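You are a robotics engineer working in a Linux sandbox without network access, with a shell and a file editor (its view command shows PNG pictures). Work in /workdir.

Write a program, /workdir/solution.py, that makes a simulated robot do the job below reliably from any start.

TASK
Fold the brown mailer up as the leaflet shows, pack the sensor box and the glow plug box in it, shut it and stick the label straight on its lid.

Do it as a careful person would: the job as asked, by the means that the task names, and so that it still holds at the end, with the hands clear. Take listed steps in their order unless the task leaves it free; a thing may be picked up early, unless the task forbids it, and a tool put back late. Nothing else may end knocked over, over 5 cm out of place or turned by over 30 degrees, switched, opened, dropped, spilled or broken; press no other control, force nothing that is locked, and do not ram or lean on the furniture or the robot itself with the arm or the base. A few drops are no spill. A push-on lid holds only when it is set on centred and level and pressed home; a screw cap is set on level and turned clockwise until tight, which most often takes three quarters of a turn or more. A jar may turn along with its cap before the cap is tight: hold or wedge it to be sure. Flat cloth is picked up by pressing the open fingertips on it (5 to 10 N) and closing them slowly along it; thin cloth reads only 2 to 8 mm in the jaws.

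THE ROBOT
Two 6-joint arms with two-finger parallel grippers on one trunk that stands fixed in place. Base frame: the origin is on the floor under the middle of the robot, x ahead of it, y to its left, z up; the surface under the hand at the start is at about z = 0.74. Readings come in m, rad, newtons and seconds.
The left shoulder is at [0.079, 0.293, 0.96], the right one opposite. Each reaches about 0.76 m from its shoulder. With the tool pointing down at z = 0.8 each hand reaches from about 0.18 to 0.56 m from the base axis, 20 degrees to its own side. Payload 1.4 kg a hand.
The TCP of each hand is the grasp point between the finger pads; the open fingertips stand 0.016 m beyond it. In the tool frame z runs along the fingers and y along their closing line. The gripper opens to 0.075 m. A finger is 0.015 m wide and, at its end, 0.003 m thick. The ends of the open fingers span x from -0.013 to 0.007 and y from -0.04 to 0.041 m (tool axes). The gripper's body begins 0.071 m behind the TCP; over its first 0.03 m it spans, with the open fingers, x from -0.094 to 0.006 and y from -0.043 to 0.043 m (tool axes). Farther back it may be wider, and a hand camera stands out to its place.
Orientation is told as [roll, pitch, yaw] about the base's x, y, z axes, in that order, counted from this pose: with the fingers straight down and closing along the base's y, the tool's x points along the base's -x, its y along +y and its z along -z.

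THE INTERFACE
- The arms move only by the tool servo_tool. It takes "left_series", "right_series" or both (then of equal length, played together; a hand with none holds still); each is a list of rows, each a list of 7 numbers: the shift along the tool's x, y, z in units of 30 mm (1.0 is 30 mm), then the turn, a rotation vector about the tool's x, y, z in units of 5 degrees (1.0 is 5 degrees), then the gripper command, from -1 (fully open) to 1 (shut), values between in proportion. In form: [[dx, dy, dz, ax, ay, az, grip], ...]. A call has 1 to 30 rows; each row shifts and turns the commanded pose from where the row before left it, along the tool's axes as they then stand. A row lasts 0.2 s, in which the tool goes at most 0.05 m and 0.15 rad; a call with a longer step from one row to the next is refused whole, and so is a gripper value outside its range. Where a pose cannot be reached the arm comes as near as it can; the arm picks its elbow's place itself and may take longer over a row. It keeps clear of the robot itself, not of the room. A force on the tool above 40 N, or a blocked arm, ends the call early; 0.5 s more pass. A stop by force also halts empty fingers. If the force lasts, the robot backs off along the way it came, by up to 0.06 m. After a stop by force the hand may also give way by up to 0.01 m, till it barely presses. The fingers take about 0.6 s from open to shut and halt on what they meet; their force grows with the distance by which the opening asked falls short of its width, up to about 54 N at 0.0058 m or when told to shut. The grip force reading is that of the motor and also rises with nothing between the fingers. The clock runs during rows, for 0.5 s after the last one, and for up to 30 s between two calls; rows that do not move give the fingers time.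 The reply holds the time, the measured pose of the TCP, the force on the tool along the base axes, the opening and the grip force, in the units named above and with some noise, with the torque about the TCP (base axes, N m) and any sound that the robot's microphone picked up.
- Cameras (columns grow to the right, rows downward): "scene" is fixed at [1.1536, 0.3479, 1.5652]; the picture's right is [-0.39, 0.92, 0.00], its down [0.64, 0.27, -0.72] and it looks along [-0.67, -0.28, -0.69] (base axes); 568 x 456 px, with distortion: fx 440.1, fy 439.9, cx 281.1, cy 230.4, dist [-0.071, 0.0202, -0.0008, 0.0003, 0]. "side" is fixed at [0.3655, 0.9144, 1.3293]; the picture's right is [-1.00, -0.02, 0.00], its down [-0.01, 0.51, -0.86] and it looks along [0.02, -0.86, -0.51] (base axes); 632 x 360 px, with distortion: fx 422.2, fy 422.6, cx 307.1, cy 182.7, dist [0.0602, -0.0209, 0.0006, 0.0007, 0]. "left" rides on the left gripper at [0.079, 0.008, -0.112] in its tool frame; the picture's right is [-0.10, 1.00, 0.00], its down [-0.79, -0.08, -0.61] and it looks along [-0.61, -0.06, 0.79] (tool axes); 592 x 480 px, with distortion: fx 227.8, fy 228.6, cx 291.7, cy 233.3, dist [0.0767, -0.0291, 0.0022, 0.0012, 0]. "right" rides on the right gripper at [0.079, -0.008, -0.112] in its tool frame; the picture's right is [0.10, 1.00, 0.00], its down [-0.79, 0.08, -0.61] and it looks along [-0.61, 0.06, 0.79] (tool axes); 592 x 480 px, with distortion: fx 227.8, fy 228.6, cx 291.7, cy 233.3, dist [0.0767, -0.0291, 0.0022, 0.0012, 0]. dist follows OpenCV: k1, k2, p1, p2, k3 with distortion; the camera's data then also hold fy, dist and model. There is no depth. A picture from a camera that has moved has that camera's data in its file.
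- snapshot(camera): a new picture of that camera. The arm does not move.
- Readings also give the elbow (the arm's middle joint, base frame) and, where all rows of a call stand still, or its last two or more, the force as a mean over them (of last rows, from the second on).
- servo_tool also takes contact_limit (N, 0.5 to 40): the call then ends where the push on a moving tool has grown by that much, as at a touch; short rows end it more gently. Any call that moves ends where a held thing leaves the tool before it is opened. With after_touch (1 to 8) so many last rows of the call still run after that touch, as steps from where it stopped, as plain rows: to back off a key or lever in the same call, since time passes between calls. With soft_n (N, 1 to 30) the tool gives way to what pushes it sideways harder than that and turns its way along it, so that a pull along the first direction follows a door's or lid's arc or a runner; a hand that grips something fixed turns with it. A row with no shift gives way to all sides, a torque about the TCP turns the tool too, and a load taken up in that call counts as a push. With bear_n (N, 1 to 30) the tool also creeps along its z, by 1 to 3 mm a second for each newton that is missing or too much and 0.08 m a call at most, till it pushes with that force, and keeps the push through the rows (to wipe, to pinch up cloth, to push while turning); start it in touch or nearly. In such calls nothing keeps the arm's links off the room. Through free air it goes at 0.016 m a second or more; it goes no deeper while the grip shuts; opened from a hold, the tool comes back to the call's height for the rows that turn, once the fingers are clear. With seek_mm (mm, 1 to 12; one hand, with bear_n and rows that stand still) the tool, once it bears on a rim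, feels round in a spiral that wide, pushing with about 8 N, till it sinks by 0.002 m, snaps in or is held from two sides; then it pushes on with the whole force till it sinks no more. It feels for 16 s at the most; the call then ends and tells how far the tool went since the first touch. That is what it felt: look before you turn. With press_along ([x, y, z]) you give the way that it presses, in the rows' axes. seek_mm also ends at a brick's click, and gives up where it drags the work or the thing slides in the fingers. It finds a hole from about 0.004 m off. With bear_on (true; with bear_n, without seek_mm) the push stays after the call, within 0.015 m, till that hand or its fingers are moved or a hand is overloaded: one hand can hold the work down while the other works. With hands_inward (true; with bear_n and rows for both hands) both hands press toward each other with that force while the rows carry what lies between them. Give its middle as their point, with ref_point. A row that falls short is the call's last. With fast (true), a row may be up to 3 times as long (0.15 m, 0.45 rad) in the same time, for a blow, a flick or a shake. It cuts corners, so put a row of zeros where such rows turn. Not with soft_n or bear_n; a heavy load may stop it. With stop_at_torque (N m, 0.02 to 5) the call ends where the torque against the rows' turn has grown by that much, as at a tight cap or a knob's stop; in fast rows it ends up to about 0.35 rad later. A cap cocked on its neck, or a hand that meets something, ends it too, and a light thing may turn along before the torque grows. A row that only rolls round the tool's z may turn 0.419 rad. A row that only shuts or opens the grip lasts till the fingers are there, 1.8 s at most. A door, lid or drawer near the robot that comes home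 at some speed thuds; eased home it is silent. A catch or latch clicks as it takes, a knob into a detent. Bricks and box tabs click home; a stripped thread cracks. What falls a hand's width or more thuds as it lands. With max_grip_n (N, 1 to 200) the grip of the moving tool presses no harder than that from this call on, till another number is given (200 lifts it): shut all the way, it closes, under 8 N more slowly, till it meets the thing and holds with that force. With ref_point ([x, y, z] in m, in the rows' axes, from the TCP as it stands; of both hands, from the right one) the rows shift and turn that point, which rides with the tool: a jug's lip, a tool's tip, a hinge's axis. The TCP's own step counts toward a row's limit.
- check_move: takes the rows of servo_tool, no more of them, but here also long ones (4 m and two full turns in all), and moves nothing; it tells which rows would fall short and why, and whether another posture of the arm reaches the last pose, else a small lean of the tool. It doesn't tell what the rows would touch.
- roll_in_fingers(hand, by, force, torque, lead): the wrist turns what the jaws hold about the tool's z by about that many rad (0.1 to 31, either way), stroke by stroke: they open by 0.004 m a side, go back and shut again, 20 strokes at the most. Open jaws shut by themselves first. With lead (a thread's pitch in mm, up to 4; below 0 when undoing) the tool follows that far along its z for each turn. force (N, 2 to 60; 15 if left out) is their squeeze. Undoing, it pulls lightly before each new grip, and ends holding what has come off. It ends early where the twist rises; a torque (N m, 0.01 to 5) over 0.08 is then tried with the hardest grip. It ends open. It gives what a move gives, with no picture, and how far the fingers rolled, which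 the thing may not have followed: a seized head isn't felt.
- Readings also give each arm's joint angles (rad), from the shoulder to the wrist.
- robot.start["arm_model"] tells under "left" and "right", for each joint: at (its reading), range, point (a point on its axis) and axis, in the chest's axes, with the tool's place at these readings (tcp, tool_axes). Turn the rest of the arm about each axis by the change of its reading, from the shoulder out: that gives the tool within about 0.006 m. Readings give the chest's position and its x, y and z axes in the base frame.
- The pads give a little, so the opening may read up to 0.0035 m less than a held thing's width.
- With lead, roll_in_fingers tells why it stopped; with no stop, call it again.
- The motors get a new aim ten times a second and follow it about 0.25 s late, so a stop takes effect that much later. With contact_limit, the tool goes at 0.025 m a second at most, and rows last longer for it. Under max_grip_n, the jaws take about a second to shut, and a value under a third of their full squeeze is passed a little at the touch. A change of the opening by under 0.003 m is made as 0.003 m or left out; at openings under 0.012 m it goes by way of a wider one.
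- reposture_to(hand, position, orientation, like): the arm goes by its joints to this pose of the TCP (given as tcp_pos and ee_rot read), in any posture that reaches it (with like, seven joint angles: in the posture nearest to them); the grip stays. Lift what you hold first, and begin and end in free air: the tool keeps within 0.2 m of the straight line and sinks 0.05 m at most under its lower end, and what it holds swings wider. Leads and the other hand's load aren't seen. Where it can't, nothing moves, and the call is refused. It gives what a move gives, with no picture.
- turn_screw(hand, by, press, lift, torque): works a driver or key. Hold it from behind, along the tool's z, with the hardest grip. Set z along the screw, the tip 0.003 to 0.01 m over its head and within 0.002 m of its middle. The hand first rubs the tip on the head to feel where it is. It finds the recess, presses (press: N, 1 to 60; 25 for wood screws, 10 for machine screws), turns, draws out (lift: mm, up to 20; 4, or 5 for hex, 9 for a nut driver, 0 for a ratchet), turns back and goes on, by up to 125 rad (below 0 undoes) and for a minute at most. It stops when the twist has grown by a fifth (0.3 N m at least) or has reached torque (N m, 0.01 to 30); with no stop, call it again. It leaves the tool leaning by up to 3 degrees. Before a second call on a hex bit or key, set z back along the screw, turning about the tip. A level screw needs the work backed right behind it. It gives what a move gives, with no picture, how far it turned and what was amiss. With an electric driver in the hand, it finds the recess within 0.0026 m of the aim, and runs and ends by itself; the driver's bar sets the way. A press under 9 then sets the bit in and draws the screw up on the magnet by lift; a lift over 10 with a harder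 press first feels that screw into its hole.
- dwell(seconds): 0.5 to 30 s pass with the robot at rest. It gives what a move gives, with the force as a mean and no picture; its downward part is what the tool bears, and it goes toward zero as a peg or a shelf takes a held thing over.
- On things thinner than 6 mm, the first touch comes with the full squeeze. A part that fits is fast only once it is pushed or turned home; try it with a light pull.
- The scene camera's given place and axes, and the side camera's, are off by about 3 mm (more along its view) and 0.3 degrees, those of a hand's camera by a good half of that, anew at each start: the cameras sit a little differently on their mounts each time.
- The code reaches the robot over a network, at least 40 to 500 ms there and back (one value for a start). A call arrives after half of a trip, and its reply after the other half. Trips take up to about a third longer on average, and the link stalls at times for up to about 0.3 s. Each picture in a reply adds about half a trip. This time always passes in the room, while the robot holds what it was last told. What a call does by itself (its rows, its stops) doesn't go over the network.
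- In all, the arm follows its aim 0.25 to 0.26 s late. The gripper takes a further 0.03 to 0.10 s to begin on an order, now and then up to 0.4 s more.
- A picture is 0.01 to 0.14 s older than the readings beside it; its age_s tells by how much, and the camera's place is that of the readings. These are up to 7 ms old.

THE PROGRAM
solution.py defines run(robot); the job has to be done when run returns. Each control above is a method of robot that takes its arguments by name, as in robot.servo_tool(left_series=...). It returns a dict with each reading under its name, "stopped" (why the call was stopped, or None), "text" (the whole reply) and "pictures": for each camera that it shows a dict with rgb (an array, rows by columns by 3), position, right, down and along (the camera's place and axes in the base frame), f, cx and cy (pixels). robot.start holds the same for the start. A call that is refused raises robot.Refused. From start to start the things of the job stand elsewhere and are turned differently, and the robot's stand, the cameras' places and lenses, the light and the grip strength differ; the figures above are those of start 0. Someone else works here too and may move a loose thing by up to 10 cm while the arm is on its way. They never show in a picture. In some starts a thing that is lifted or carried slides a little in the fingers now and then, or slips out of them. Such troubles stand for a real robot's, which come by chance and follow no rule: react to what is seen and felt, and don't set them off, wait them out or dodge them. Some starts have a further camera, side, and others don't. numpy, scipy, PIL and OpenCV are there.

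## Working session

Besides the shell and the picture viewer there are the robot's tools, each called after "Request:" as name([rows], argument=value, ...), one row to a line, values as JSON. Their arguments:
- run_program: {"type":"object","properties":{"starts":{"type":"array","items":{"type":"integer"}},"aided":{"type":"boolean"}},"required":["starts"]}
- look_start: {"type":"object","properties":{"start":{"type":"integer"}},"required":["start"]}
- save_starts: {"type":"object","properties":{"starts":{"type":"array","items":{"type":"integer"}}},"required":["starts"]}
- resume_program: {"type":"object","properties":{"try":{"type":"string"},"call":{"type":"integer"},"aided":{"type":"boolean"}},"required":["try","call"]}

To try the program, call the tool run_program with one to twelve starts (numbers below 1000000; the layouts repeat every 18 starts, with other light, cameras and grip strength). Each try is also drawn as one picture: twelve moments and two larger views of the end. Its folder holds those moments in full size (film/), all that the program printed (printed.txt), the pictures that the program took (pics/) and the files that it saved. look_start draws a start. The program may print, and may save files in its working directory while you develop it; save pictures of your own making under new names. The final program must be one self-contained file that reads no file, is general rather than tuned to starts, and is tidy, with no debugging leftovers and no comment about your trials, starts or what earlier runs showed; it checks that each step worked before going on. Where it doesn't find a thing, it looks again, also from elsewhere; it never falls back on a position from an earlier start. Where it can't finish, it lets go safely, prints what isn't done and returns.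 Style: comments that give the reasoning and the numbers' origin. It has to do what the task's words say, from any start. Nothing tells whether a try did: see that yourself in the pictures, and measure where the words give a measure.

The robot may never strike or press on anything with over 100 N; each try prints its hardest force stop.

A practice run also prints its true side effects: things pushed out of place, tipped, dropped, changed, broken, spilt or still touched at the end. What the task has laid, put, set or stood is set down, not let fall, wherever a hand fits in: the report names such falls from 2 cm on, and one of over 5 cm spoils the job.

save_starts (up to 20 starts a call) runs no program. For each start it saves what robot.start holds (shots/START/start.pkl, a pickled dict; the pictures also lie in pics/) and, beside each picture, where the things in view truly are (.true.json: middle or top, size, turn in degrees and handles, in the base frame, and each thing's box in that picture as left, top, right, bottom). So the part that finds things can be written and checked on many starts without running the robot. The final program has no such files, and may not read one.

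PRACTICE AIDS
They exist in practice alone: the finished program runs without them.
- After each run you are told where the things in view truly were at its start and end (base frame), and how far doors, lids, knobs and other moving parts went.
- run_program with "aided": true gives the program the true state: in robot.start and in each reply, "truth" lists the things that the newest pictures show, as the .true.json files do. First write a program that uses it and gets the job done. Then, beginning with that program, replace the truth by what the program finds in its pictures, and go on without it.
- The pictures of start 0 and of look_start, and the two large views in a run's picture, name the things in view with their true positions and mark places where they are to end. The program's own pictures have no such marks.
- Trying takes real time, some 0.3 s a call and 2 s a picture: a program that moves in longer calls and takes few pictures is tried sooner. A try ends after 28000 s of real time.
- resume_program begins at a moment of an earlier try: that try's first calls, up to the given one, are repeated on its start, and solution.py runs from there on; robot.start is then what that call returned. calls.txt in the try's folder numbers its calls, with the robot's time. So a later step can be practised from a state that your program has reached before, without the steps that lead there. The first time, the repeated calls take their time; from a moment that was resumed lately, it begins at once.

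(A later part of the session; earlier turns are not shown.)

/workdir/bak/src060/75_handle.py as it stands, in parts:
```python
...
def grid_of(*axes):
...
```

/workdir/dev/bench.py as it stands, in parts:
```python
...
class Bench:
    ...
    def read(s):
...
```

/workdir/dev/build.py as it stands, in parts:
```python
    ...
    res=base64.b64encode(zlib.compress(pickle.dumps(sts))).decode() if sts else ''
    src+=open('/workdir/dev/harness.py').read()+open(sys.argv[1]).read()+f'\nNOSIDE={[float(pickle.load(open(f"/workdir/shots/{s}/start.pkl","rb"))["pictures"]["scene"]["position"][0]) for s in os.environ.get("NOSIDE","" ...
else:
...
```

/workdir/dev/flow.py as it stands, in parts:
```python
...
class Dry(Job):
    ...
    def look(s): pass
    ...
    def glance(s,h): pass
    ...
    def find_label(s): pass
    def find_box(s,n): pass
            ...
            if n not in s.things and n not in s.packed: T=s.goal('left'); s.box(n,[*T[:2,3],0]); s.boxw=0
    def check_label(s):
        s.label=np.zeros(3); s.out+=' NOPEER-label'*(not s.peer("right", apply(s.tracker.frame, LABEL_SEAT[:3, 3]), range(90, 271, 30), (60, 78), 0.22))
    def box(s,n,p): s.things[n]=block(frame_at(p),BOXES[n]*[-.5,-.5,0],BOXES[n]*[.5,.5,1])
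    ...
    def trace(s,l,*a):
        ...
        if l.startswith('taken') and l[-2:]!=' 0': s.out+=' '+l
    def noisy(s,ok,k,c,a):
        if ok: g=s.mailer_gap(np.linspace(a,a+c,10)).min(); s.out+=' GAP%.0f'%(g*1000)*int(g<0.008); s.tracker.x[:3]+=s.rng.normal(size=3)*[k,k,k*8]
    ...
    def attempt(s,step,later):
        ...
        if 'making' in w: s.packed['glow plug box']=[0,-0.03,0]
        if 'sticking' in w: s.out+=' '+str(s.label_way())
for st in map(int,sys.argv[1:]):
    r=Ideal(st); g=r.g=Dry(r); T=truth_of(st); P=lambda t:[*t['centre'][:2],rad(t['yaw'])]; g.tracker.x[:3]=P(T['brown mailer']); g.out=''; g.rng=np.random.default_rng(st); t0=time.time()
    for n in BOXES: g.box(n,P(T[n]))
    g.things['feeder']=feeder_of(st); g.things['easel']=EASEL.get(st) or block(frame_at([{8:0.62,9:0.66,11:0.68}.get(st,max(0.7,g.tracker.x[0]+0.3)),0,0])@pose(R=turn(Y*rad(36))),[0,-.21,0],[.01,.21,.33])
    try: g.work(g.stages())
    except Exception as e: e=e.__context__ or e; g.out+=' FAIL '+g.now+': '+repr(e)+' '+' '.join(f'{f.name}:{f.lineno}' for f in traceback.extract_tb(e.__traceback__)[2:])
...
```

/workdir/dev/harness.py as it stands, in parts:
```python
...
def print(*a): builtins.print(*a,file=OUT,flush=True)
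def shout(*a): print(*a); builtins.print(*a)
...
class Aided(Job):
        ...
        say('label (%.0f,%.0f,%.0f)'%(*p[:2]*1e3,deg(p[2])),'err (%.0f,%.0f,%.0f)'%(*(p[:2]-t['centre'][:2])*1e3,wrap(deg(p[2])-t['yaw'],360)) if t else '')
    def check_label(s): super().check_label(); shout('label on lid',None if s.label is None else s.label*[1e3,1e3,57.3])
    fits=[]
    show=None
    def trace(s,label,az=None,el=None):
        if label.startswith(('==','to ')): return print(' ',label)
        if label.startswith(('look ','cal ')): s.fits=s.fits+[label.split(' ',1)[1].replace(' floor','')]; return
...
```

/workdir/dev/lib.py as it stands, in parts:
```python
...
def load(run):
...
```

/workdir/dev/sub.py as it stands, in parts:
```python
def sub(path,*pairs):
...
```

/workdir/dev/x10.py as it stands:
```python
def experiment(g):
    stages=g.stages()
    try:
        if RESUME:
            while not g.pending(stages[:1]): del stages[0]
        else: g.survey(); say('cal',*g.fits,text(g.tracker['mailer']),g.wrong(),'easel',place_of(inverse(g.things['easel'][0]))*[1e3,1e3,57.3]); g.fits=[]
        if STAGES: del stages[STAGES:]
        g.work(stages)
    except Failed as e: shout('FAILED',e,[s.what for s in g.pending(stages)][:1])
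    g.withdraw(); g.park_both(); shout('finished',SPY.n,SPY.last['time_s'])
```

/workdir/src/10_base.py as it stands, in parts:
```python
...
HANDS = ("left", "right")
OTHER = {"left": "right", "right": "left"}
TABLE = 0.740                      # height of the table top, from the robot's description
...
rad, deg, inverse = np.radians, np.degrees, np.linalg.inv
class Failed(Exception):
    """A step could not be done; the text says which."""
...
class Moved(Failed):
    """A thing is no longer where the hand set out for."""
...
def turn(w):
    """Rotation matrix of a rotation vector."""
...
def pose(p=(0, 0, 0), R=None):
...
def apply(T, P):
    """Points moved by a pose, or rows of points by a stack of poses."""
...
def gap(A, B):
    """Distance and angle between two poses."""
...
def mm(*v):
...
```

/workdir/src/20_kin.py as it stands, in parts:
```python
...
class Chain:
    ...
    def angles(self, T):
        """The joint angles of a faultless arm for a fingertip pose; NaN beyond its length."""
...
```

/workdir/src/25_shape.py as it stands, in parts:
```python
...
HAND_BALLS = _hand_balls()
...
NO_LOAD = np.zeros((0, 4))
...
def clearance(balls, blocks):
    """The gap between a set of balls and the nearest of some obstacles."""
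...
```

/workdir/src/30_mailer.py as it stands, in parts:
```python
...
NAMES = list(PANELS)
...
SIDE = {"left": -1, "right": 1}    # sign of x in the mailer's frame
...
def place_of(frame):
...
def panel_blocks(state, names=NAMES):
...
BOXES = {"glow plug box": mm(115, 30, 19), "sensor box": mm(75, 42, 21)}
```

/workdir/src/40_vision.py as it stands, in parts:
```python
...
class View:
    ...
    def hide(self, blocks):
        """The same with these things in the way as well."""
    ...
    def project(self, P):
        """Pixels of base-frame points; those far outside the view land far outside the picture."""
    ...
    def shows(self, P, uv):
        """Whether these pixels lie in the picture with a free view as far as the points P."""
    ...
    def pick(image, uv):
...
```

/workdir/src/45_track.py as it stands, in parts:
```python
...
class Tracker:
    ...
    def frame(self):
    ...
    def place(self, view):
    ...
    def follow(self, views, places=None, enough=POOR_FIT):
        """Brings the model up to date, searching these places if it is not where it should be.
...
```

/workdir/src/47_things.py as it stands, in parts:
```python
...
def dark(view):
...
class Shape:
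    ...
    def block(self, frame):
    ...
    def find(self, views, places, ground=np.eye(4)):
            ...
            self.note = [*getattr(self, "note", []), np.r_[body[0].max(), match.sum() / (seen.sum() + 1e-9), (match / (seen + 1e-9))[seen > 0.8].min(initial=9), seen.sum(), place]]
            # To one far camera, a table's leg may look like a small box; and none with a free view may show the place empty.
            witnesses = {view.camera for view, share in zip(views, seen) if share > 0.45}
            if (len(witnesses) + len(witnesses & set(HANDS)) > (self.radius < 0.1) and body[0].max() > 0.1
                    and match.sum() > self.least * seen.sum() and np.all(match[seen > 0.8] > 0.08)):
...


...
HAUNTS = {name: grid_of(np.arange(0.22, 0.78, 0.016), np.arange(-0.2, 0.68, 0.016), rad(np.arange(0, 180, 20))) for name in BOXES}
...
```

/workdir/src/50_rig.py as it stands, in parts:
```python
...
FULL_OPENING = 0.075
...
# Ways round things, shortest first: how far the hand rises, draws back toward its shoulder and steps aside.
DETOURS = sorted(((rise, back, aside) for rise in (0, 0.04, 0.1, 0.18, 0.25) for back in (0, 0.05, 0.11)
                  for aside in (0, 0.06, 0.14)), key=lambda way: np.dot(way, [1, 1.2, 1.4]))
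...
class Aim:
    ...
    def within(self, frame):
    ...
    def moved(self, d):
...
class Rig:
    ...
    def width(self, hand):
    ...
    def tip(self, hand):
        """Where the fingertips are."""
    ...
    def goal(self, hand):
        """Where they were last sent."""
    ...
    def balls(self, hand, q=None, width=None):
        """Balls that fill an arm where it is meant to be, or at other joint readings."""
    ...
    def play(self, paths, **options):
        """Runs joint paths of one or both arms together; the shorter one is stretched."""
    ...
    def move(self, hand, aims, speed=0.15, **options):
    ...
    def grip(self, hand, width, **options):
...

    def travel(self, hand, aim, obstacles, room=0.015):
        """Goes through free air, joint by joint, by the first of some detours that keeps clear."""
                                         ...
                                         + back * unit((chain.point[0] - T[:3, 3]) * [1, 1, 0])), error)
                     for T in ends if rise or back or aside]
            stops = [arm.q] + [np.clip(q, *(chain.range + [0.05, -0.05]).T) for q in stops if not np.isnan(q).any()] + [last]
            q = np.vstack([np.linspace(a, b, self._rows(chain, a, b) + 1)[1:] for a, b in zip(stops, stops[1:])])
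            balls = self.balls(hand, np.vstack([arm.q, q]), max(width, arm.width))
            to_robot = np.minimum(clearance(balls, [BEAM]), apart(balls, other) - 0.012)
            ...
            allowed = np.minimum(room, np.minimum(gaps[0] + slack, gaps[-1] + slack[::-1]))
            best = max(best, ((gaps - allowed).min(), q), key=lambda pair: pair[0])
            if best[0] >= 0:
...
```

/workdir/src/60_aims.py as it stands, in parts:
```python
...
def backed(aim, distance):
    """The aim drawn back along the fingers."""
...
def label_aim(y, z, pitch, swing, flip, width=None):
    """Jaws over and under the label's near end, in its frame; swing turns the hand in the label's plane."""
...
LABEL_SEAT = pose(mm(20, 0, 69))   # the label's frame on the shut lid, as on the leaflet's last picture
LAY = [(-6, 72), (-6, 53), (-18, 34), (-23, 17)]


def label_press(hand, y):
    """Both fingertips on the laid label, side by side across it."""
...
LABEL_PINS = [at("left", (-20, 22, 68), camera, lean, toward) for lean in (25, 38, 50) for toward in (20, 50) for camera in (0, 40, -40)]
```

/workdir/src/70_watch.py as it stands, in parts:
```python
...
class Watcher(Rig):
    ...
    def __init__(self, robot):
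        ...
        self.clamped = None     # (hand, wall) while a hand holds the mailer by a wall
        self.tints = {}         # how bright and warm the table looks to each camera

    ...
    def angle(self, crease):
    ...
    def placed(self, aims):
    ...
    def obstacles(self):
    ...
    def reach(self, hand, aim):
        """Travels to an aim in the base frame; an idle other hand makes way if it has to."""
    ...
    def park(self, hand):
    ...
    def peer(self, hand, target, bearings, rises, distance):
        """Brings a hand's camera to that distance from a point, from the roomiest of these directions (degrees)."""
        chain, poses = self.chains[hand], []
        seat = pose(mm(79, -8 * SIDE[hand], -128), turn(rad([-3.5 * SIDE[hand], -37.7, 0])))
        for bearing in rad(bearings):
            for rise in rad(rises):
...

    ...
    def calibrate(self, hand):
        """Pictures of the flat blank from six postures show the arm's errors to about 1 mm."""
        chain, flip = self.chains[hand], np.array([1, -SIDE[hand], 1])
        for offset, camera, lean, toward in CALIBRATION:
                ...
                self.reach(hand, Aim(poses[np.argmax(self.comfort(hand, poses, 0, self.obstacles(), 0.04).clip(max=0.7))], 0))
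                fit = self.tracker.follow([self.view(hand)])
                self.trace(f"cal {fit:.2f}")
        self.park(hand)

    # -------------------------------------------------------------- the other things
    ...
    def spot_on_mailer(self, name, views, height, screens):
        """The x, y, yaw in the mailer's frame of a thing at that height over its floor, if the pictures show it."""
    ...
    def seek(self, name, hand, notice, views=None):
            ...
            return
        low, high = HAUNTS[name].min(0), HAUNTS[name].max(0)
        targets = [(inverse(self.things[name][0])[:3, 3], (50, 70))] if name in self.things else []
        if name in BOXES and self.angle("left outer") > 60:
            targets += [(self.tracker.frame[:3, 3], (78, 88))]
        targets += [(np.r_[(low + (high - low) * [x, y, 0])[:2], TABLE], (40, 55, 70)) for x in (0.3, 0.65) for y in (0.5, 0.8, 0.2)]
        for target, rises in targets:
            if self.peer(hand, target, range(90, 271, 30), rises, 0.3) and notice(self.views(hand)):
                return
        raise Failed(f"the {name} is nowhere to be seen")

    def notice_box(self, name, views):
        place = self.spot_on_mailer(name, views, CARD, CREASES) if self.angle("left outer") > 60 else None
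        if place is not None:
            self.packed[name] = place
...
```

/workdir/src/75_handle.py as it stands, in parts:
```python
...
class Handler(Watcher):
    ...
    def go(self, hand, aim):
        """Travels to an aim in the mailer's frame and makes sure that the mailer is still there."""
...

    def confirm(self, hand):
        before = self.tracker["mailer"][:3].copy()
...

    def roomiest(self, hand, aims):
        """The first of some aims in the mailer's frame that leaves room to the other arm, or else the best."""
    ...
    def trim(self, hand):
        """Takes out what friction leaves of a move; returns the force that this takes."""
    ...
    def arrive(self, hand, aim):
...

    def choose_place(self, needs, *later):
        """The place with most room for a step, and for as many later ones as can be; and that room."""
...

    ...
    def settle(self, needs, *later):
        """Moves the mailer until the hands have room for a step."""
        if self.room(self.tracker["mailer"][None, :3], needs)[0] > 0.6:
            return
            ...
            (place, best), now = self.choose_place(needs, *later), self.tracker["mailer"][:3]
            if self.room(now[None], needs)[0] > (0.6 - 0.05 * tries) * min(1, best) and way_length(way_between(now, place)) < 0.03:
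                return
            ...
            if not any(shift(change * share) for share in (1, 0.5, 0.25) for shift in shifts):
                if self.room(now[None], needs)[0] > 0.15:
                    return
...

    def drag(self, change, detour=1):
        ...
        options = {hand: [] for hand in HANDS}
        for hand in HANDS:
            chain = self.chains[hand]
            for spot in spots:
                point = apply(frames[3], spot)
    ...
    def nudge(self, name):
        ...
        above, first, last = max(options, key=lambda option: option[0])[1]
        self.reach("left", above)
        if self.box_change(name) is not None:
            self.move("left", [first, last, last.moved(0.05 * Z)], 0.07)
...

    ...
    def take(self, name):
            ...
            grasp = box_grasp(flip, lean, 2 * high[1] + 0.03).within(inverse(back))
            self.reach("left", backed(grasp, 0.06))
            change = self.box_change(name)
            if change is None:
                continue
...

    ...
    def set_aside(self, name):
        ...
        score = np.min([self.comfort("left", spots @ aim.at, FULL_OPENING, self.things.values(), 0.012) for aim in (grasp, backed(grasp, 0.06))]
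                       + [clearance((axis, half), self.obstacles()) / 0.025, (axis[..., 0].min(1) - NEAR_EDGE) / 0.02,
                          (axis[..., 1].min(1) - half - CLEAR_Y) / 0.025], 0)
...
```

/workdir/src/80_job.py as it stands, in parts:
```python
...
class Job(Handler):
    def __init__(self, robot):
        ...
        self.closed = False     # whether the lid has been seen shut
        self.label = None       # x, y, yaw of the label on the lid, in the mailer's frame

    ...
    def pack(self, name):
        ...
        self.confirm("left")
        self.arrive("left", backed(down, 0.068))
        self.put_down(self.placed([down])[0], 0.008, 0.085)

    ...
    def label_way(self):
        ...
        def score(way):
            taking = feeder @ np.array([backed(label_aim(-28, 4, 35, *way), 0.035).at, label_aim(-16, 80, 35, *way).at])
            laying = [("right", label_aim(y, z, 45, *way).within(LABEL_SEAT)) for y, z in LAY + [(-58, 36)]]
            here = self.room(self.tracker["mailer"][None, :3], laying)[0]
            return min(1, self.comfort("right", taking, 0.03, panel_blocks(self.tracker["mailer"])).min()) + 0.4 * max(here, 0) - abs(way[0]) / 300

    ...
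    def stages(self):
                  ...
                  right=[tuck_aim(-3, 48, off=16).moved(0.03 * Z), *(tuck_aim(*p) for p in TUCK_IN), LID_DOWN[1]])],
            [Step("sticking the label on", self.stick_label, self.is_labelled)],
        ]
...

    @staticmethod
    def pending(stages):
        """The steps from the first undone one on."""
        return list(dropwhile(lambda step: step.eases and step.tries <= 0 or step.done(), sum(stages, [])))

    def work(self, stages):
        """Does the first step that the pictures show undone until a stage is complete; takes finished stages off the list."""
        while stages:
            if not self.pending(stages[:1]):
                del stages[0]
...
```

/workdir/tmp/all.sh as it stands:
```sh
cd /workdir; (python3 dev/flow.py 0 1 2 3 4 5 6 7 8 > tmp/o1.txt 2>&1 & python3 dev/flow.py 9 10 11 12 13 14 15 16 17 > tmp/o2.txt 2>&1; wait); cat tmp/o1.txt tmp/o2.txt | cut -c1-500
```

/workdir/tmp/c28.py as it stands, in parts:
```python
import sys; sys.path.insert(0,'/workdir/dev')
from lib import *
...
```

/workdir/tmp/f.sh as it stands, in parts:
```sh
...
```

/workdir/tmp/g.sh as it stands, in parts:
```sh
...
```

```bash
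cd /workdir && export OMP_NUM_THREADS=1 && cat > tmp/e.py <<'E'
import sys; sys.path.insert(0,'/workdir/dev')
from sub import sub
sub('src/47_things.py',
'def carton(view, colour):...class Shape:',
'''def carton(view, tint, least):
    """A box's colour, of which glare leaves a third; its black stripe says nothing against it, and white print little."""
    colour = tint * np.interp(view.light, [-0.8, 0], [1, 3]) - least
    return np.maximum(colour.clip(-0.4, 1), 0.5 * dark(view) - 0.5)


def blue(view):
    return carton(view, np.minimum(-view.warmth, -view.green - view.warmth * 2 / 3) / 0.15, 1.7)


def green(view):
    return carton(view, np.minimum(view.green - view.warmth / 3, view.green + view.warmth / 2) / 0.08, 1.3)


def table_top(view):
    """Paler than the floor, or covered by card."""
    return np.maximum((view.light + 0.45) / 0.15, view.card).clip(-1, 1)


''',
'''            # To one far camera, a table's leg may look like a small box; and none with a free view may show the place empty.
            witnesses = {view.camera for view, share in zip(views, seen) if share > 0.45}
''',
'''            # One far camera is too little for a small thing; and none with a free view may show the place empty.
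            witnesses = {view.camera for view, agrees in zip(views, (seen > 0.45) & (match > 0.3 * seen)) if agrees}
''')
sub('src/70_watch.py',
'''        self.tints = {} ''','''        self.off_table = []     # blocks of the air beyond the table's near and left edge
        self.let_go_at = None   # where a box last left the hand
        self.tints = {} ''',
'''        seat = pose(mm(79, -8 * SIDE[hand], -128), turn(rad([-3.5 * SIDE[hand], -37.7, 0])))
''','''        # The fingers fill the picture from 32 degrees off their own direction on; 15 is the middle of the rest.
        seat = pose(mm(79, -8 * SIDE[hand], -128), turn(-rad(15) * Y))
''',
'''errors to about 1 mm."""
        chain, flip = self.chains[hand], np.array([1, -SIDE[hand], 1])''','''errors to about 1 mm. Returns them."""
        chain, flip, views = self.chains[hand], np.array([1, -SIDE[hand], 1]), []''',
'''                fit = self.tracker.follow([self.view(hand)])
                self.trace(f"cal {fit:.2f}")
        self.park(hand)
''','''                views.append(self.view(hand))
                self.tracker.follow(views[-1:])
        self.park(hand)
        return views
''',
'''    def spot(self, name, views, places):...        for view in views:
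            view.hide(others)''',
'''    def measure_table(self, views):
        """Finds the table's near left corner. Beyond its edges, a blue leg could pass for a box."""
        xs, ys = np.arange(0.6, 0.1, -0.005), np.arange(-0.4, 0.9, 0.005)
        cells, votes = grid_of(xs, ys, [TABLE]), 0
        for view in views:
            uv = view.project(cells)
            votes = votes + view.shows(cells, uv) * view.pick(table_top(view), uv)
        near, left, _ = cells[np.argmax(votes.reshape(len(ys), -1).cumsum(0).cumsum(1))]
        self.trace(f"table {near:.3f} {left:.3f}")
        self.off_table = [block(pose(TABLE * Z), [-1, -1, -0.01], [near, 1, 0.025]), block(pose(TABLE * Z), [-1, left, -0.01], [1, 2, 0.025])]

    def spot(self, name, views, places):
        """The frame of a thing on the table, if the pictures show it."""
        others = panel_blocks(self.tracker["mailer"]) + self.off_table + [thing for key, thing in self.things.items() if key != name]
''',
'''        low, high = HAUNTS[name].min(0), HAUNTS[name].max(0)...        raise Failed(f"the {name} is nowhere''',
'''        low, high = HAUNTS[name].min(0), HAUNTS[name].max(0)
        last = inverse(self.things[name][0])[:3, 3] if name in self.things else self.let_go_at
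        likely = [] if last is None else [(last, (50, 70))]
        if name in BOXES and self.angle("left outer") > 60:
            likely += [(self.tracker.frame[:3, 3], (76, 86))]
        around = [(np.r_[(low + (high - low) * [x, y, 0])[:2], TABLE], (40, 55, 70)) for x in (0.3, 0.65) for y in (0.5, 0.8, 0.2)]
        for targets in (likely, around):
            # Glare and what stands in the way change with the side that one looks from.
            for bearings in ((150, 180, 210), (30, 60, 90, 120), (240, 270, 300, 330)):
                for target, rises in targets:
                    if self.peer(hand, target, bearings, rises, 0.3) and notice(self.views(hand)):
                        return
''',
'''        for hand in HANDS:
            self.calibrate(hand)...        self.tracker.locked = set()
''','''        left_views, right_views = (self.calibrate(hand) for hand in HANDS)
        for view in views + left_views + right_views:
            self.tracker.place(view)
        self.measure_table(views + left_views + right_views)
        self.find_label(views)
        for name in BOXES:
            self.find_box(name, views + left_views)
''')
sub('src/50_rig.py',
'for rise in (0, 0.04, 0.1, 0.18, 0.25)','for rise in (0, 0.025, 0.05, 0.1, 0.18, 0.25)',
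'''                     for T in ends if rise or back or aside]
''','''                     for T in ends if rise or back or aside]
            if len(arm.load) and not np.isnan(stops).any():
                stops = self._level(chain, *(stops or [arm.q, last]))
''',
'''    @staticmethod
    def _rows(''','''    @staticmethod
    def _level(chain, a, b):
        """Joint positions from a to b on which a load neither dips nor climbs out of its way."""
        poses = chain.tip(np.linspace(a, b, 5))
        poses[:, 2, 3] = np.linspace(*poses[[0, -1], 2, 3], 5)
        return chain.angles(poses)

    @staticmethod
    def _rows(''')
sub('src/75_handle.py',
'''        self.reach("left", above)
        if self.box_change(name) is not None:''','''        if self.box_change(name, above) is not None:''',
'''    def box_change(self, name):...        change = place_of(''',
'''    def box_change(self, name, aim):
        """Goes to an aim over a box for a closer look: the small motion that corrects its place, or None if it is elsewhere."""
        back = self.things[name][0]
        self.reach("left", aim)
        self.find_box(name)
        if name in self.packed:
            raise Moved(f"the {name} lies in the mailer")
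        self.come_back("left", aim)
''',
'''            self.reach("left", backed(grasp, 0.06))
            change = self.box_change(name)
''','''            change = self.box_change(name, backed(grasp, 0.06))
''',
'''    def confirm(self, hand):''','''    def come_back(self, hand, aim):
        """Returns to an aim in the base frame, if the hand has gone elsewhere for a look."""
        if np.dot(gap(self.goal(hand), aim.at), [1, 0.1]) > 0.01:
            self.reach(hand, aim)

    def confirm(self, hand):''',
'''    def bear(self, aim):...    def withdraw(self):''',
'''    def unload(self):
        self.arms["left"].load, self.let_go_at = NO_LOAD, np.r_[self.tip("left")[:2, 3], TABLE]

    def check_load(self, arrived):
        """Makes sure that the box is still in the jaws after a move, which may have been stopped."""
        if not arrived:
            self.grip("left", 0)    # jaws that have just lost the box are still on their way
        if self.width("left") < 0.012:
            self.unload()
            raise Moved("the box has slipped out of the hand")
        return arrived

    def bear(self, aim):
        """Carries the box in the left hand to an aim in the base frame."""
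        if not any(self.check_load(self.reach("left", aim)) for _ in range(2)):
            raise Failed("the left arm is held up")

    def lower(self, aim):
        self.check_load(self.move("left", [aim]))
        self.trim("left")
        self.check_load(True)

    def put_down(self, aim, spare, distance):
        """Lowers the box onto what is under it, opens by that much and backs off."""
        self.lower(backed(aim, 0.002))
        self.move("left", [backed(aim, -0.002)])
        self.grip("left", min(FULL_OPENING, self.width("left") + spare), max_grip_n=200)
        self.unload()
        self.move("left", [backed(aim, distance)], 0.1)

''',
'clearance((axis, half), self.obstacles()) / 0.025','clearance((axis, half), self.obstacles() + self.off_table) / 0.025')
sub('src/60_aims.py',
'''LAY = [(-6, 72), (-6, 53), (-18, 34), (-23, 17)]
''','''

def label_path(swing, flip):
    """The way down, on which the label's far end meets the lid first, and the open jaws' way out from under its near end."""
    down = [label_aim(y, z, 45, swing, flip) for y, z in ((-6, 72), (-6, 53), (-18, 34), (-23, 17))]
    out = [label_aim(y, z, 45, swing, flip, 14) for y, z in ((-19, 21), (-32, 26), (-58, 36))]
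    return [[aim.within(LABEL_SEAT) for aim in part] for part in (down, out)]
''')
sub('src/80_job.py',
'''        self.arrive("left", backed(down, 0.068))
''','''        self.lower(self.placed([backed(down, 0.068)])[0])
''',
'''        self.label = None       #''','''        self.label_held = None  # the right hand's swing and flip while it holds the label
        self.pressed = False    # whether the label has been pressed on
        self.label = None       #''',
'''            laying = [("right", label_aim(y, z, 45, *way).within(LABEL_SEAT)) for y, z in LAY + [(-58, 36)]]
            here = self.room(self.tracker["mailer"][None, :3], laying)[0]
''','''            here = self.room_here([("right", aim) for aim in sum(label_path(*way), [])])
''',
'''    def stick_label(self):...    def is_labelled(self):''',
'''    def take_label(self):
        """Peels the label off the feeder by its overhanging end, once there is room to lay it."""
        self.park("left")
        way = self.label_way()
        self.settle([("right", aim) for aim in sum(label_path(*way), [])] + [("left", LABEL_PINS[0])])
        grasp = label_aim(-28, 4, 35, *way, 30)
        feeder = inverse(self.things["feeder"][0])
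        before = backed(grasp, 0.035).within(feeder)
        self.reach("right", before)
        self.find_label()
        if gap(feeder, inverse(self.things["feeder"][0]))[0] > 0.015:
            raise Moved("the label keeps moving")
        self.come_back("right", before)
        feeder = inverse(self.things["feeder"][0])
        for aim in (backed(grasp, 0.02), grasp):
            self.move("right", [aim.within(feeder)])
            self.trim("right")
        self.grip("right", 0)
        self.move("right", [label_aim(y, z, 35, *way).within(feeder) for y, z in ((-26, 14), (-20, 30), (-16, 50), (-16, 80))], 0.04)
        self.label_held = way
        self.trace("label taken", 0)

    def lay_label(self):
        if self.label is not None:
            raise Failed("it has stuck askew and cannot be taken off again")
        if not self.label_held:
            self.take_label()
        down, out = label_path(*self.label_held)
        self.reach("right", self.placed(down)[0])
        self.glance("right")
        self.arrive("right", down[0])
        self.move("right", self.placed(down[1:]), 0.04)
        self.label_held = None
        # The glue holds on to the lower finger, so the other hand pins the label while that is drawn out.
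        self.pin("left", self.roomiest("left", LABEL_PINS), 8, mm(-15, 0, 35))
        self.move("right", self.placed(out), 0.03)
        self.let_go("left", mm(-15, 0, 35))
        self.trace("label laid", 0)
        self.press_label()

    def press_label(self):
        """Presses the label on from end to end, with the hand that has more room."""
        ways = {hand: [label_press(hand, y) for y in (27, 0, -27)] for hand in ("right", "left")}
        hand = max(ways, key=lambda hand: min(0.7, self.room_here([(hand, aim) for aim in ways[hand]])))
        self.settle([(hand, aim) for aim in ways[hand]])
        self.park(OTHER[hand])
        self.go(hand, ways[hand][0].moved(0.03 * Z))
        for aim in self.placed(ways[hand]):
            self.press(hand, aim, 10)
            self.let_go(hand)
        self.let_go(hand, 0.05 * Z)
        self.pressed = True

    def review(self):
        """Once the lid is shut, it is searched for the label as well."""
        super().review()
        for hand in ("right", "left") if self.closed and not self.label_held else ():
            self.peer(hand, apply(self.tracker.frame, LABEL_SEAT[:3, 3]), range(90, 271, 30), (60, 78), 0.22)
            self.label = self.spot_on_mailer("label", self.look(), LABEL_SEAT[2, 3], ())
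            self.trace(f"label on lid {None if self.label is None else self.label * [1e3, 1e3, 57.3]}")
            if self.label is not None or not self.pressed:
                break

''',
'''            [Step("sticking the label on", self.stick_label, self.is_labelled)],''',
'''            [Step("laying the label straight on the lid", self.lay_label, self.is_labelled),
             Step("pressing the label on", self.press_label, lambda: self.pressed)],''')
sub('src/75_handle.py',
'''    def choose_place(self''','''    def room_here(self, needs):
        return self.room(self.tracker["mailer"][None, :3], needs)[0]

    def choose_place(self''',
'if self.room(self.tracker["mailer"][None, :3], needs)[0] > 0.6:','if self.room_here(needs) > 0.6:',
'if self.room(now[None], needs)[0] > (0.6','if self.room_here(needs) > (0.6',
'if self.room(now[None], needs)[0] > 0.15','if self.room_here(needs) > 0.15')
sub('dev/x10.py',"    def check_label(s): super().check_label(); shout('label on lid',None if s.label is None else s.label*[1e3,1e3,57.3])\n","",
"        if label.startswith(('==','to '))","        if label.startswith('label on'): return shout(label)\n        if label.startswith(('==','to ','table'))")
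sub('dev/flow.py',"    def check_label(s):\n        s.label","    def press_label(s):\n        super().press_label(); s.label",
"'sticking' in w","'laying' in w",
"    for n in BOXES: g.box(n,P(T[n]))\n","    for n in BOXES: g.box(n,P(T[n]))\n    g.off_table=[block(pose(TABLE * Z), [-1, 0.528, -0.01], [1, 2, 0.025])]\n",
"    def noisy(","    def play(s,paths,**k):\n        if len(s.arms['left'].load) and 'left' in paths and len(paths['left'])>4: s.out+=' z%.0f'%(1000*(s.chains['left'].tip(np.array(paths['left'])[:,:6])[:,2,3].max()-0.747))\n        return super().play(paths,**k)\n    def noisy(")
E
python3 tmp/e.py && python3 tmp/c28.py | grep pct; grep -h "label on lid" runs/06*/full.txt | tr '\n' ' '; sed -n 1,101p src/20_kin.py | grep -n "def \|\"\"\"" | head -40; sh tmp/all.sh
```

```text
label on lid [21.8  9.2 -0.2] label on lid [25.2 -1.4 -0.7] label on lid [17.   4.  -1.4] label on lid [20.4  0.  -1.4] label on lid [23.6  2.  -0.2] label on lid [19.6  0.6  0.7] label on lid [19.  6.  0.] label on lid [17.6 -2.6  0.7] label on lid [21.   6.  -0.9] label on lid [23.6  1.4 -2.1] 18:    """One arm as a chain of six turning joints, from robot.start["arm_model"].
21:    """
23:    def __init__(self, model, chest):
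39:    def links(self, q):
40:        """Fingertip pose, and a point and the direction of each joint's axis."""
52:    def load(self, q):
53:        """Gravity's torque on each joint."""
60:    def offsets(self, q, error):
64:    def foot(self, error):
67:    def tip(self, q, error=None):
68:        """Fingertip pose at joint readings q: as read, or the true one if the errors are given."""
73:    def jacobian(self, q):
77:    def angles(self, T):
78:        """The joint angles of a faultless arm for a fingertip pose; NaN beyond its length."""
94:    def solve(self, T, error):
95:        """The joint readings at which the fingertips truly have this pose."""
99:    def margin(self, q):
100:        """Radians left to the nearest joint end; negative for what cannot be reached."""
0 584 calls 1046s cpu 26  taken -1 30 |lffe 387 0 -30 r1.30 |lffe 387 0 -30 r1.30 |llife 475 -20 -75 r1.30 |frbe 450 0 -105 r1.30 |pgpb 375 20 -55 r1.30 |bt 400 120 -85 r0.98 |sl 387 60 -105 r1.30 FAIL laying the label straight on the lid: Failed('laying the label straight on the lid did not succeed')
1 580 calls 1035s cpu 24  taken -1 10 |ltfe 387 20 -30 r1.30 |llife 500 20 -70 r1.30 |frfe 500 120 -110 r1.30 |pgpb 437 120 -40 r1.30 |pgpb 437 120 -40 r1.30 |bt 400 120 -85 r0.98 |sl 387 60 -105 r1.30 FAIL laying the label straight on the lid: Failed('laying the label straight on the lid did not succeed')
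2 588 calls 1044s cpu 27  taken 1 10 |lffe 387 0 -30 r1.30 |llife 475 -20 -75 r1.30 |frbe 462 60 -105 r1.30 |pgpb 400 60 -50 r1.30 |bt 400 120 -85 r0.98 |sl 387 60 -105 r1.30 |llsol 412 40 -65 r1.30 FAIL laying the label straight on the lid: Failed('laying the label straight on the lid did not succeed')
3 607 calls 1068s cpu 31  |lffe 412 60 -25 r1.30 |rfw 400 100 -40 |llife 475 100 -70 r1.30 |frbe 425 140 -100 r1.16 |rrw 412 200 -105 r0.77 |pgpb 437 160 -35 r1.30 |pgpb 437 160 -35 r1.30 taken 1 30 |bt 362 140 -80 r0.94 |sl 375 60 -105 r1.30 |llsol 375 40 -75 r1.30 FAIL laying the label straight on the lid: Failed('laying the label straight on the lid did not succeed')
4 613 calls 1085s cpu 29  |lffe 375 40 -10 r1.30 |rbw 375 40 -10 r1.25 |lrife 500 20 -70 r1.30 |flbe 475 20 -70 r1.30 |frbe 425 140 -100 r1.16 |pgpb 400 100 -45 r1.30 |bt 400 120 -85 r0.98 |sl 387 60 -105 r1.30 |llsol 412 40 -65 r1.30 FAIL laying the label straight on the lid: Failed('laying the label straight on the lid did not succeed')
5 578 calls 1040s cpu 26  |lffe 387 0 -30 r1.30 |llife 475 -20 -75 r1.30 |frbe 462 80 -105 r1.29 |pgpb 412 80 -45 r1.30 |bt 400 120 -85 r0.98 |sl 387 60 -105 r1.30 |llsol 412 40 -65 r1.30 FAIL laying the label straight on the lid: Failed('laying the label straight on the lid did not succeed')
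6 647 calls 1143s cpu 42  draw[599. 394. |lffe 387 40 -30 r1.30 |lffe 387 40 -30 r1.30 |rbw 387 20 -30 r1.30 |rfw 400 80 -35 r1.30 |llife 487 60 -70 r1.30 |frfe 500 120 -110 r1.30 |rrw 450 140 -110 r1.26 |pgpb 437 120 -40 r1.30 |pgpb 437 120 -40 r1.30 |bt 387 180 -90 r1.21 |frw 375 140 -75 r1.15 |sl 375 60 -105 r1.30 |llsol 412 40 -55 r1.30 no no |llsol 412 40 -55 r1.30 FAIL laying the label straight on the lid: Failed('laying the label straight on the lid did not succeed')
7 622 calls 1111s cpu 35  |lffe 412 60 0 r1.22 |lffe 412 60 0 r1.22 |lffe 412 60 0 r1.22 |rbw 375 60 -35 r0.77 |lrife 350 140 -45 r1.30 |llife 475 100 -70 r1.14 |frfe 500 200 -110 r1.30 |rrw 437 160 -110 r0.84 |pgpb 437 120 -40 r1.30 |pgpb 437 120 -40 r1.30 |bt 350 180 -95 r0.87 |flw 350 -40 -90 r1.16 FAIL laying the label straight on the lid: Failed('laying the label straight on the lid did not succeed')
8 604 calls 1084s cpu 33  |lffe 375 -20 -25 r1.08 |lffe 375 -20 -25 r1.08 |llife 475 -20 -75 r1.30 |llife 475 -20 -75 r1.30 |frbe 462 60 -105 r1.30 |pgpb 400 60 -50 r1.30 |bt 400 120 -85 r0.98 |sl 387 60 -105 r1.30 |llsol 412 40 -55 r1.30 FAIL laying the label straight on the lid: Failed('laying the label straight on the lid did not succeed')
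9 592 calls 1053s cpu 30  |lffe 387 20 -25 r1.30 |lffe 387 20 -25 r1.30 |lffe 387 20 -25 r1.30 |lrife 487 60 -70 r1.30 |frfe 500 100 -110 r1.30 |pgpb 437 120 -40 r1.30 |pgpb 437 120 -40 r1.30 taken -1 10 |bt 400 120 -85 r0.98 |sl 387 60 -105 r1.30 FAIL laying the label straight on the lid: Failed('laying the label straight on the lid did not succeed')
10 595 calls 1074s cpu 29  |lffe 387 0 -30 r1.30 |lffe 387 0 -30 r1.30 |llife 475 -20 -75 r1.30 |frbe 450 0 -105 r1.30 |pgpb 375 20 -55 r1.30 |bt 400 120 -85 r0.98 |sl 387 60 -105 r1.30 |llsol 412 40 -55 r1.30 FAIL laying the label straight on the lid: Failed('laying the label straight on the lid did not succeed')
11 586 calls 1037s cpu 29  |lffe 425 40 -25 r1.30 GAP-1 |lffe 425 40 -25 r1.30 GAP-4 |lffe 425 40 -25 r1.30 GAP-4 |lrife 500 20 -70 r1.30 |frbe 425 160 -100 r1.12 |pgpb 425 120 -40 r1.30 |bt 400 120 -85 r0.98 |sl 387 60 -105 r1.30 |llsol 387 40 -75 r1.30 FAIL laying the label straight on the lid: Failed('laying the label straight on the lid did not succeed')
12 599 calls 1056s cpu 28  taken -1 30 |lffe 437 60 -20 r1.30 |lffe 437 60 -20 r1.30 |lrife 475 80 -70 r1.30 |frbe 425 120 -100 r1.19 |pgpb 400 100 -45 r1.30 |bt 400 120 -85 r0.98 |sl 387 60 -105 r1.30 |llsol 412 40 -55 r1.30 no no |llsol 412 40 -55 r1.30 FAIL laying the label straight on the lid: Failed('laying the label straight on the lid did not succeed')
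13 599 calls 1052s cpu 34  taken -1 30 |lffe 387 0 -30 r1.30 |lffe 387 0 -30 r1.30 |llife 475 -20 -75 r1.30 |frfe 500 80 -110 r1.30 |pgpb 412 80 -45 r1.30 |pgpb 412 80 -45 r1.30 |bt 400 120 -85 r0.98 |sl 387 60 -105 r1.30 |llsol 412 40 -55 r1.30 no no |llsol 412 40 -55 r1.30 FAIL laying the label straight on the lid: Failed('laying the label straight on the lid did not succeed')
14 636 calls 1140s cpu 38  |lffe 400 40 -5 r1.22 |lffe 400 40 -5 r1.22 |rbw 400 40 -5 r1.08 |rfw 400 120 -40 no no no no no |rfw 400 120 -40 |llife 487 60 -70 r1.29 |frfe 500 160 -110 r1.30 |rrw 412 200 -105 r0.62 |pgpb 437 160 -35 r1.30 |pgpb 437 160 -35 r1.30 |bt 350 200 -85 r1.19 |frw 375 160 -75 r0.97 |sl 375 60 -105 r1.30 FAIL laying the label straight on the lid: Failed('laying the label straight on the lid did not succeed')
15 613 calls 1091s cpu 33  taken 1 20 |lffe 387 20 -35 r1.18 |lffe 387 20 -35 r1.18 |llife 500 20 -70 r1.30 |frfe 512 120 -115 r1.30 |rrw 475 120 -115 r1.23 |pgpb 437 120 -40 r1.30 |pgpb 437 120 -40 r1.30 |bt 400 120 -85 r0.98 |sl 387 60 -105 r1.30 |llsol 412 40 -65 r1.30 FAIL laying the label straight on the lid: Failed('laying the label straight on the lid did not succeed')
16 586 calls 1027s cpu 25  taken -1 20 |ltfe 387 0 -30 r1.30 |llife 475 -20 -75 r1.30 |frbe 462 80 -105 r1.29 |pgpb 400 60 -50 r1.30 |bt 400 120 -85 r0.98 |sl 387 60 -105 r1.30 |llsol 387 40 -75 r1.30 FAIL laying the label straight on the lid: Failed('laying the label straight on the lid did not succeed')
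17 594 calls 1064s cpu 29  |lffe 387 0 -30 r1.30 |llife 475 -20 -75 r1.30 |frbe 462 80 -105 r1.29 |pgpb 400 60 -50 r1.30 |bt 400 120 -85 r0.98 |sl 387 60 -105 r1.30 |llsol 412 40 -65 r1.30 no no |llsol 412 40 -65 r1.30 FAIL laying the label straight on the lid: Failed('laying the label straight on the lid did not succeed')Traceback (most recent call last):
  File "/workdir/tmp/e.py", line 261, in <module>
    sub('dev/x10.py',"    def check_label(s): super().check_label(); shout('label on lid',None if s.label is None else s.label*[1e3,1e3,57.3])\n","",
    ~~~^^^^^^^^^^^^^^^^^^^^^^^^^^^^^^^^^^^^^^^^^^^^^^^^^^^^^^^^^^^^^^^^^^^^^^^^^^^^^^^^^^^^^^^^^^^^^^^^^^^^^^^^^^^^^^^^^^^^^^^^^^^^^^^^^^^^^^^^^^^^^^
    "        if label.startswith(('==','to '))","        if label.startswith('label on'): return shout(label)\n        if label.startswith(('==','to ','table'))")
    ^^^^^^^^^^^^^^^^^^^^^^^^^^^^^^^^^^^^^^^^^^^^^^^^^^^^^^^^^^^^^^^^^^^^^^^^^^^^^^^^^^^^^^^^^^^^^^^^^^^^^^^^^^^^^^^^^^^^^^^^^^^^^^^^^^^^^^^^^^^^^^^^^^^^^^^^^^^^^^
  File "/workdir/dev/sub.py", line 6, in sub
    else: assert s.count(a)==1,(s.count(a),a); s=s.replace(a,b)
                 ^^^^^^^^^^^^^
AssertionError: (0, "    def check_label(s): super().check_label(); shout('label on lid',None if s.label is None else s.label*[1e3,1e3,57.3])\n")
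```

```bash
cd /workdir && export OMP_NUM_THREADS=1 && python3 - <<'E'
s=open('/workdir/tmp/e.py').read()
s=s[:s.index("sub('src/47_things.py'")]+s[s.index("sub('dev/x10.py'"):].replace('dev/x10.py','dev/harness.py')
exec(s)
E
python3 tmp/c28.py | grep pct; sh tmp/all.sh >/dev/null; cat tmp/o1.txt tmp/o2.txt | sed -E 's/ \|[a-z]+ [0-9]+ -?[0-9]+ -?[0-9]+( r[0-9.]+)?/./g' | cut -c1-250
```

```text
glow plug box 216 col pct [-0.12 -0.11  0.01  0.18  0.49  0.64  0.87] bg [-0.4  -0.4  -0.15  0.  ] other [-0.19 -0.05  0.    0.  ]
sensor box 259 col pct [0.26 0.3  0.35 0.5  0.66 0.73 1.  ] bg [-0.4  -0.4  -0.06  0.12] other [-0.2  -0.05  0.36  0.44]
0 485 calls 842s cpu 28  z45 taken -1 30 z45..... z121 z116 taken -1 10 z126 z95.. (0, 1)
1 483 calls 828s cpu 23  taken -1 10 z45 draw[401. 427. z45..... taken -1 10 z202 z116 z125 z94.. (30, 1)
2 485 calls 839s cpu 26  taken 1 10 z45 z45.... z121 z116 taken -1 10 z126 z95... (30, -1)
3 500 calls 876s cpu 33  z45....... z201 z116 taken 1 30 z275... (-30, 1)
4 486 calls 833s cpu 25  z45 z45.... z202 z141 z125 z95... (30, -1)
5 475 calls 836s cpu 28  z45.... z121 z116 z125 z94... (-30, 1)
6 542 calls 955s cpu 37  z45 draw[599. 394. z45........ z121 z116 taken -1 10 z206 z95.... no no. (0, -1)
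lifting the front flap's edge: the arm would touch the robot
7 23 calls 43s cpu 3  z45 z45. FAIL lifting the front flap's edge: Failed('the arm would touch the robot') attempt:404 settle:181 <genexpr>:181 drag:44 drag:237 move_both:190 play:39 play:164 check_room:155
8 502 calls 885s cpu 34  z45 z46...... z121 z116 taken -1 10 z206 z95... (0, -1)
9 491 calls 861s cpu 34  z45 z45....... z202 z116 z125 z94.. (0, 1)
10 493 calls 875s cpu 30  z45 z47..... z121 z116 taken -1 10 z126 z95... (0, -1)
11 496 calls 873s cpu 37  z45. GAP-1. GAP7...... taken -1 10 z203 z116 z125 z94... (-30, 1)
12 497 calls 866s cpu 32  taken -1 30 z46 z45...... z121 z116 taken -1 10 z206 z95... (0, -1)
13 497 calls 862s cpu 36  z45 taken -1 30 z45...... z121 z116 taken -1 10 z126 z95... no no. (0, -1)
14 555 calls 962s cpu 34  z45 z46.......... z201 z116 taken -1 10 z207 z95... (0, 1)
15 510 calls 896s cpu 34  z45 taken 1 20 z45....... z121 z116 taken -1 10 z126 z95... (30, -1)
16 487 calls 840s cpu 24  z45 taken -1 20 z45.... z121 z116 taken -1 10 z127 z95... (-30, 1)
17 491 calls 859s cpu 26  z45 z46.... z121 z116 taken -1 10 z206 z95... no no. (30, -1)
```

```bash
cd /workdir && export OMP_NUM_THREADS=1 && cat > tmp/c29.py <<'E'
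import sys; sys.path.insert(0,'/workdir/dev')
src=open('/workdir/dev/flow.py').read(); a,b=src.split('for st in map(int,sys.argv[1:]):')
exec(a)
import inspect,textwrap
s=open('/workdir/src/50_rig.py').read(); s=textwrap.dedent(s[s.index('    def travel('):s.index('    @staticmethod')])
s=s.replace("        best = max(best, (","        if len(arm.load) and not back and not aside: i=np.argmin(gaps-allowed); C=np.array([clearance((balls[0][i][:,None],balls[1][:,None]),[o]) for o in obstacles]); print(self.now,rise,i,len(gaps),'%.0f %.0f'%(gaps[i]*1e3,allowed[i]*1e3),(list(NAMES)+list(self.things)+['table'])[C.min(1).argmin()],C.min(0).argmin(),C.shape,len(HAND_BALLS),'robot %.0f'%(to_robot[i]*1e3))\n        best = max(best, (")
exec(s); Dry.travel=travel
exec('for st in map(int,sys.argv[1:]):'+b)
E
python3 tmp/c29.py 4 8 | cut -c1-150
```

```text
moving the glow plug box out of the way 0 7 11 -2 15 sensor box 51 (21, 65) 38 robot 176
moving the glow plug box out of the way 0.025 0 11 14 10 table 51 (21, 65) 38 robot 181
moving the sensor box out of the way 0 4 15 15 15 table 47 (21, 65) 38 robot 104
moving the sensor box out of the way 0.025 0 15 15 11 table 47 (21, 65) 38 robot 81
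packing the glow plug box 0 10 14 -30 13 left wing 39 (21, 65) 38 robot 82
packing the glow plug box 0.025 10 14 -25 13 left wing 39 (21, 65) 38 robot 95
packing the glow plug box 0.05 10 16 -18 15 left wing 26 (21, 65) 38 robot 125
packing the glow plug box 0.1 12 18 -8 15 tuck 18 (21, 65) 38 robot 112
packing the glow plug box 0.18 18 23 5 15 tuck 21 (21, 65) 38 robot 75
packing the glow plug box 0 5 11 -15 15 left inner 49 (21, 65) 38 robot 113
packing the glow plug box 0.025 7 13 7 15 tuck 29 (21, 65) 38 robot 125
packing the glow plug box 0.05 8 15 3 15 tuck 29 (21, 65) 38 robot 129
packing the glow plug box 0.1 15 17 10 15 tuck 33 (21, 65) 38 robot 184
packing the sensor box 0 7 11 -31 13 left wing 39 (20, 65) 38 robot 60
packing the sensor box 0.025 7 11 -25 13 left wing 39 (20, 65) 38 robot 78
packing the sensor box 0.05 8 13 -16 15 left wing 23 (20, 65) 38 robot 98
packing the sensor box 0.1 10 15 1 15 left wing 51 (20, 65) 38 robot 100
packing the sensor box 0 4 11 -17 15 left outer 50 (20, 65) 38 robot 94
packing the sensor box 0.025 7 13 -0 15 tuck 29 (20, 65) 38 robot 152
packing the sensor box 0.05 8 15 -2 15 tuck 29 (20, 65) 38 robot 157
4 486 calls 833s cpu 23  z45 z45 |lffe 400 40 -30 r1.30 |lrife 500 20 -70 r1.30 |frbe 425 140 -100 r1.16 |pgpb 400 100 -45 r1.30 z202 z141 z125 z95 |b
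moving the glow plug box out of the way 0 3 11 14 15 table 47 (21, 65) 38 robot 120
moving the glow plug box out of the way 0.025 0 11 14 10 table 47 (21, 65) 38 robot 121
moving the sensor box out of the way 0 18 23 12 15 glow plug box 51 (21, 65) 38 robot 227
moving the sensor box out of the way 0.025 0 23 15 11 table 51 (21, 65) 38 robot 189
packing the glow plug box 0 9 13 -28 13 left wing 39 (21, 65) 38 robot 82
packing the glow plug box 0.025 9 13 -25 13 left wing 39 (21, 65) 38 robot 96
packing the glow plug box 0.05 10 15 -18 15 left wing 23 (21, 65) 38 robot 113
packing the glow plug box 0.1 11 17 -0 15 left wing 51 (21, 65) 38 robot 113
packing the glow plug box 0 5 11 -13 15 left inner 49 (21, 65) 38 robot 123
packing the glow plug box 0.025 7 12 7 15 tuck 21 (21, 65) 38 robot 137
packing the glow plug box 0.05 8 14 2 15 tuck 21 (21, 65) 38 robot 141
packing the sensor box 0 11 15 -25 15 tuck 63 (20, 65) 38 robot 71
packing the sensor box 0.025 11 15 -17 15 left wing 28 (20, 65) 38 robot 83
packing the sensor box 0.05 11 17 -15 15 lid 18 (20, 65) 38 robot 116
packing the sensor box 0.1 12 19 -11 15 tuck 18 (20, 65) 38 robot 151
packing the sensor box 0.18 16 20 11 15 tuck 21 (20, 65) 38 robot 105
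packing the sensor box 0 4 11 -17 15 left outer 50 (20, 65) 38 robot 85
packing the sensor box 0.025 7 13 -1 15 tuck 29 (20, 65) 38 robot 139
packing the sensor box 0.05 9 15 -1 15 tuck 33 (20, 65) 38 robot 167
8 502 calls 885s cpu 34  z45 z46 |lffe 375 -20 -25 r1.08 |lffe 375 -20 -25 r1.08 |llife 475 -20 -75 r1.30 |llife 475 -20 -75 r1.30 |frbe 462 60 -105 r
```

```bash
cd /workdir && export OMP_NUM_THREADS=1 && ls runs/069_start106 && sh tmp/g.sh 069_start106 2>/dev/null| grep -n "box" | cut -c1-330; sh tmp/g.sh 066_start100 2>/dev/null| grep -n "box" | cut -c1-300; python3 - <<'E'
import sys; sys.path.insert(0,'/workdir/dev')
from lib import *
for run in ('069_start106','066_start100'):
    D=load(run); L=[e for e in D['log'] if 'time_s' in e['r'] and e['name']!='snapshot']
    for i,e in enumerate(L):
        if e['r']['stopped'] and 'left the tool' in e['r']['stopped'] and 'left hand' in e['r']['stopped'] and L[i-1]['r']['left_gripper_width']>0.02:
            for f in L[i-3:i+2]: print(run,f['n'],f['r']['time_s'],np.array(f['r']['left_tcp_pos'])*1e3,f['r']['left_gripper_width'],f['r']['left_finger_force'],len(f['kw'].get('left_series',[])),f['r']['stopped'] and f['r']['stopped'][:40],f['r'].get('heard'))
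E
```

```text
calls.txt
film
film.png
full.txt
log.pkl
pics
printed.txt
solution.py
3: == moving glow plug box out of way [34] glow (430,287,148) err (10,1,-1) [48] look 0.94 (401,-3,-55) LT=57 !LT=57(0) [48] glow (315,511,91) err (7,2,1)
4: == moving sensor box out of way [51] sens (568,311,61) err (9,1,0) [69] look 0.92 !LT=57(0) [69] sens (393,492,59) err (8,0,-1)
11: == moving glow plug box out of way [248] glow (315,507,91) err (7,-2,1) [251] glow (315,507,91) err (7,-2,1) [269] look 0.93 [269] glow (318,525,90) err (7,-1,-0)
18: == packing glow plug box to [400. 100.] -45 [533] look 0.98 (398,100,-45) [537] glow (318,525,90) err (7,-1,-0) [540] glow (317,526,90) err (6,0,0) [549] !! (left hand): held thing left tool; commanded pose is now measured one packing glow plug box: a box keeps slipping out of hand [554] PEER left [364.8 216.6 859.7] True [5
3: == moving glow plug box out of way [36] glow (351,127,136) err (-4,4,0) [55] look 0.98 (283,-57,-148) [55] glow (317,509,91) err (-6,6,1)
4: == moving sensor box out of way [59] sens (278,245,54) err (-4,5,1) [78] look 0.97 [78] sens (393,495,59) err (-5,6,0)
11: == moving glow plug box out of way [292] glow (319,509,89) err (-4,6,-1) [296] glow (319,507,90) err (-4,4,-0) [315] look 0.89 [315] glow (485,508,120) err (-2,5,-0)
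18: == packing glow plug box to [412.5 60. ] -50 [597] look 0.96 (410,61,-50) LW=1 [601] glow (486,511,120) err (-1,8,-0) [605] glow (487,506,120) err (0,3,-0) [613] !! (left hand): held thing left tool; commanded pose is now measured one packing glow plug box: a box keeps slipping out of hand [621]
19: == packing glow plug box [633] glow (482,503,121) err (-1,4,1) [656] look 0.95 front=88 !lid=5(-2) [656] glow in (-9,2,-1) err (-2,3,-1)
20: == making room for second box [669] look 0.95 (415,65,-49) back=84 lid=6 !lid=6(-3) [669] glow in (-11,-30,-1) err (-2,5,0)
21: == packing sensor box [674] sens (398,493,59) err (-0,4,0) [678] sens (397,493,59) err (-1,4,0) !lid=6(-3) [700] look 0.94 !lid=5(-3) [700] sens in (-11,23,-0) err (-2,3,-0)
069_start106 546 865.8 [310.5 515.7 760.2] 0.0605 0.1 1 None None
069_start106 547 869.5 [310.8 515.6 760.6] 0.0293 11.6 1 None None
069_start106 548 870.8 [310.9 517.6 780. ] 0.0293 11.9 2 None None
069_start106 549 873.7 [278.2 464.7 882.8] 0.0 39.2 26 stopped in row 5 (left hand): the held t None
069_start106 550 874.8 [278.2 464.7 882.9] 0.0 38.8 1 None None
066_start100 610 986.1 [486.3 503.8 760.7] 0.0605 0.0 1 None None
066_start100 611 987.2 [486.  504.  761.2] 0.0605 0.1 1 None None
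066_start100 612 991.0 [485.3 503.9 760.2] 0.0295 12.0 1 None None
066_start100 613 992.7 [487.8 502.5 782.1] 0.0198 0.1 2 stopped in row 2 (left hand): the held t None
066_start100 614 998.1 [296.1 184.7 784.7] 0.0 32.3 22 None None
```

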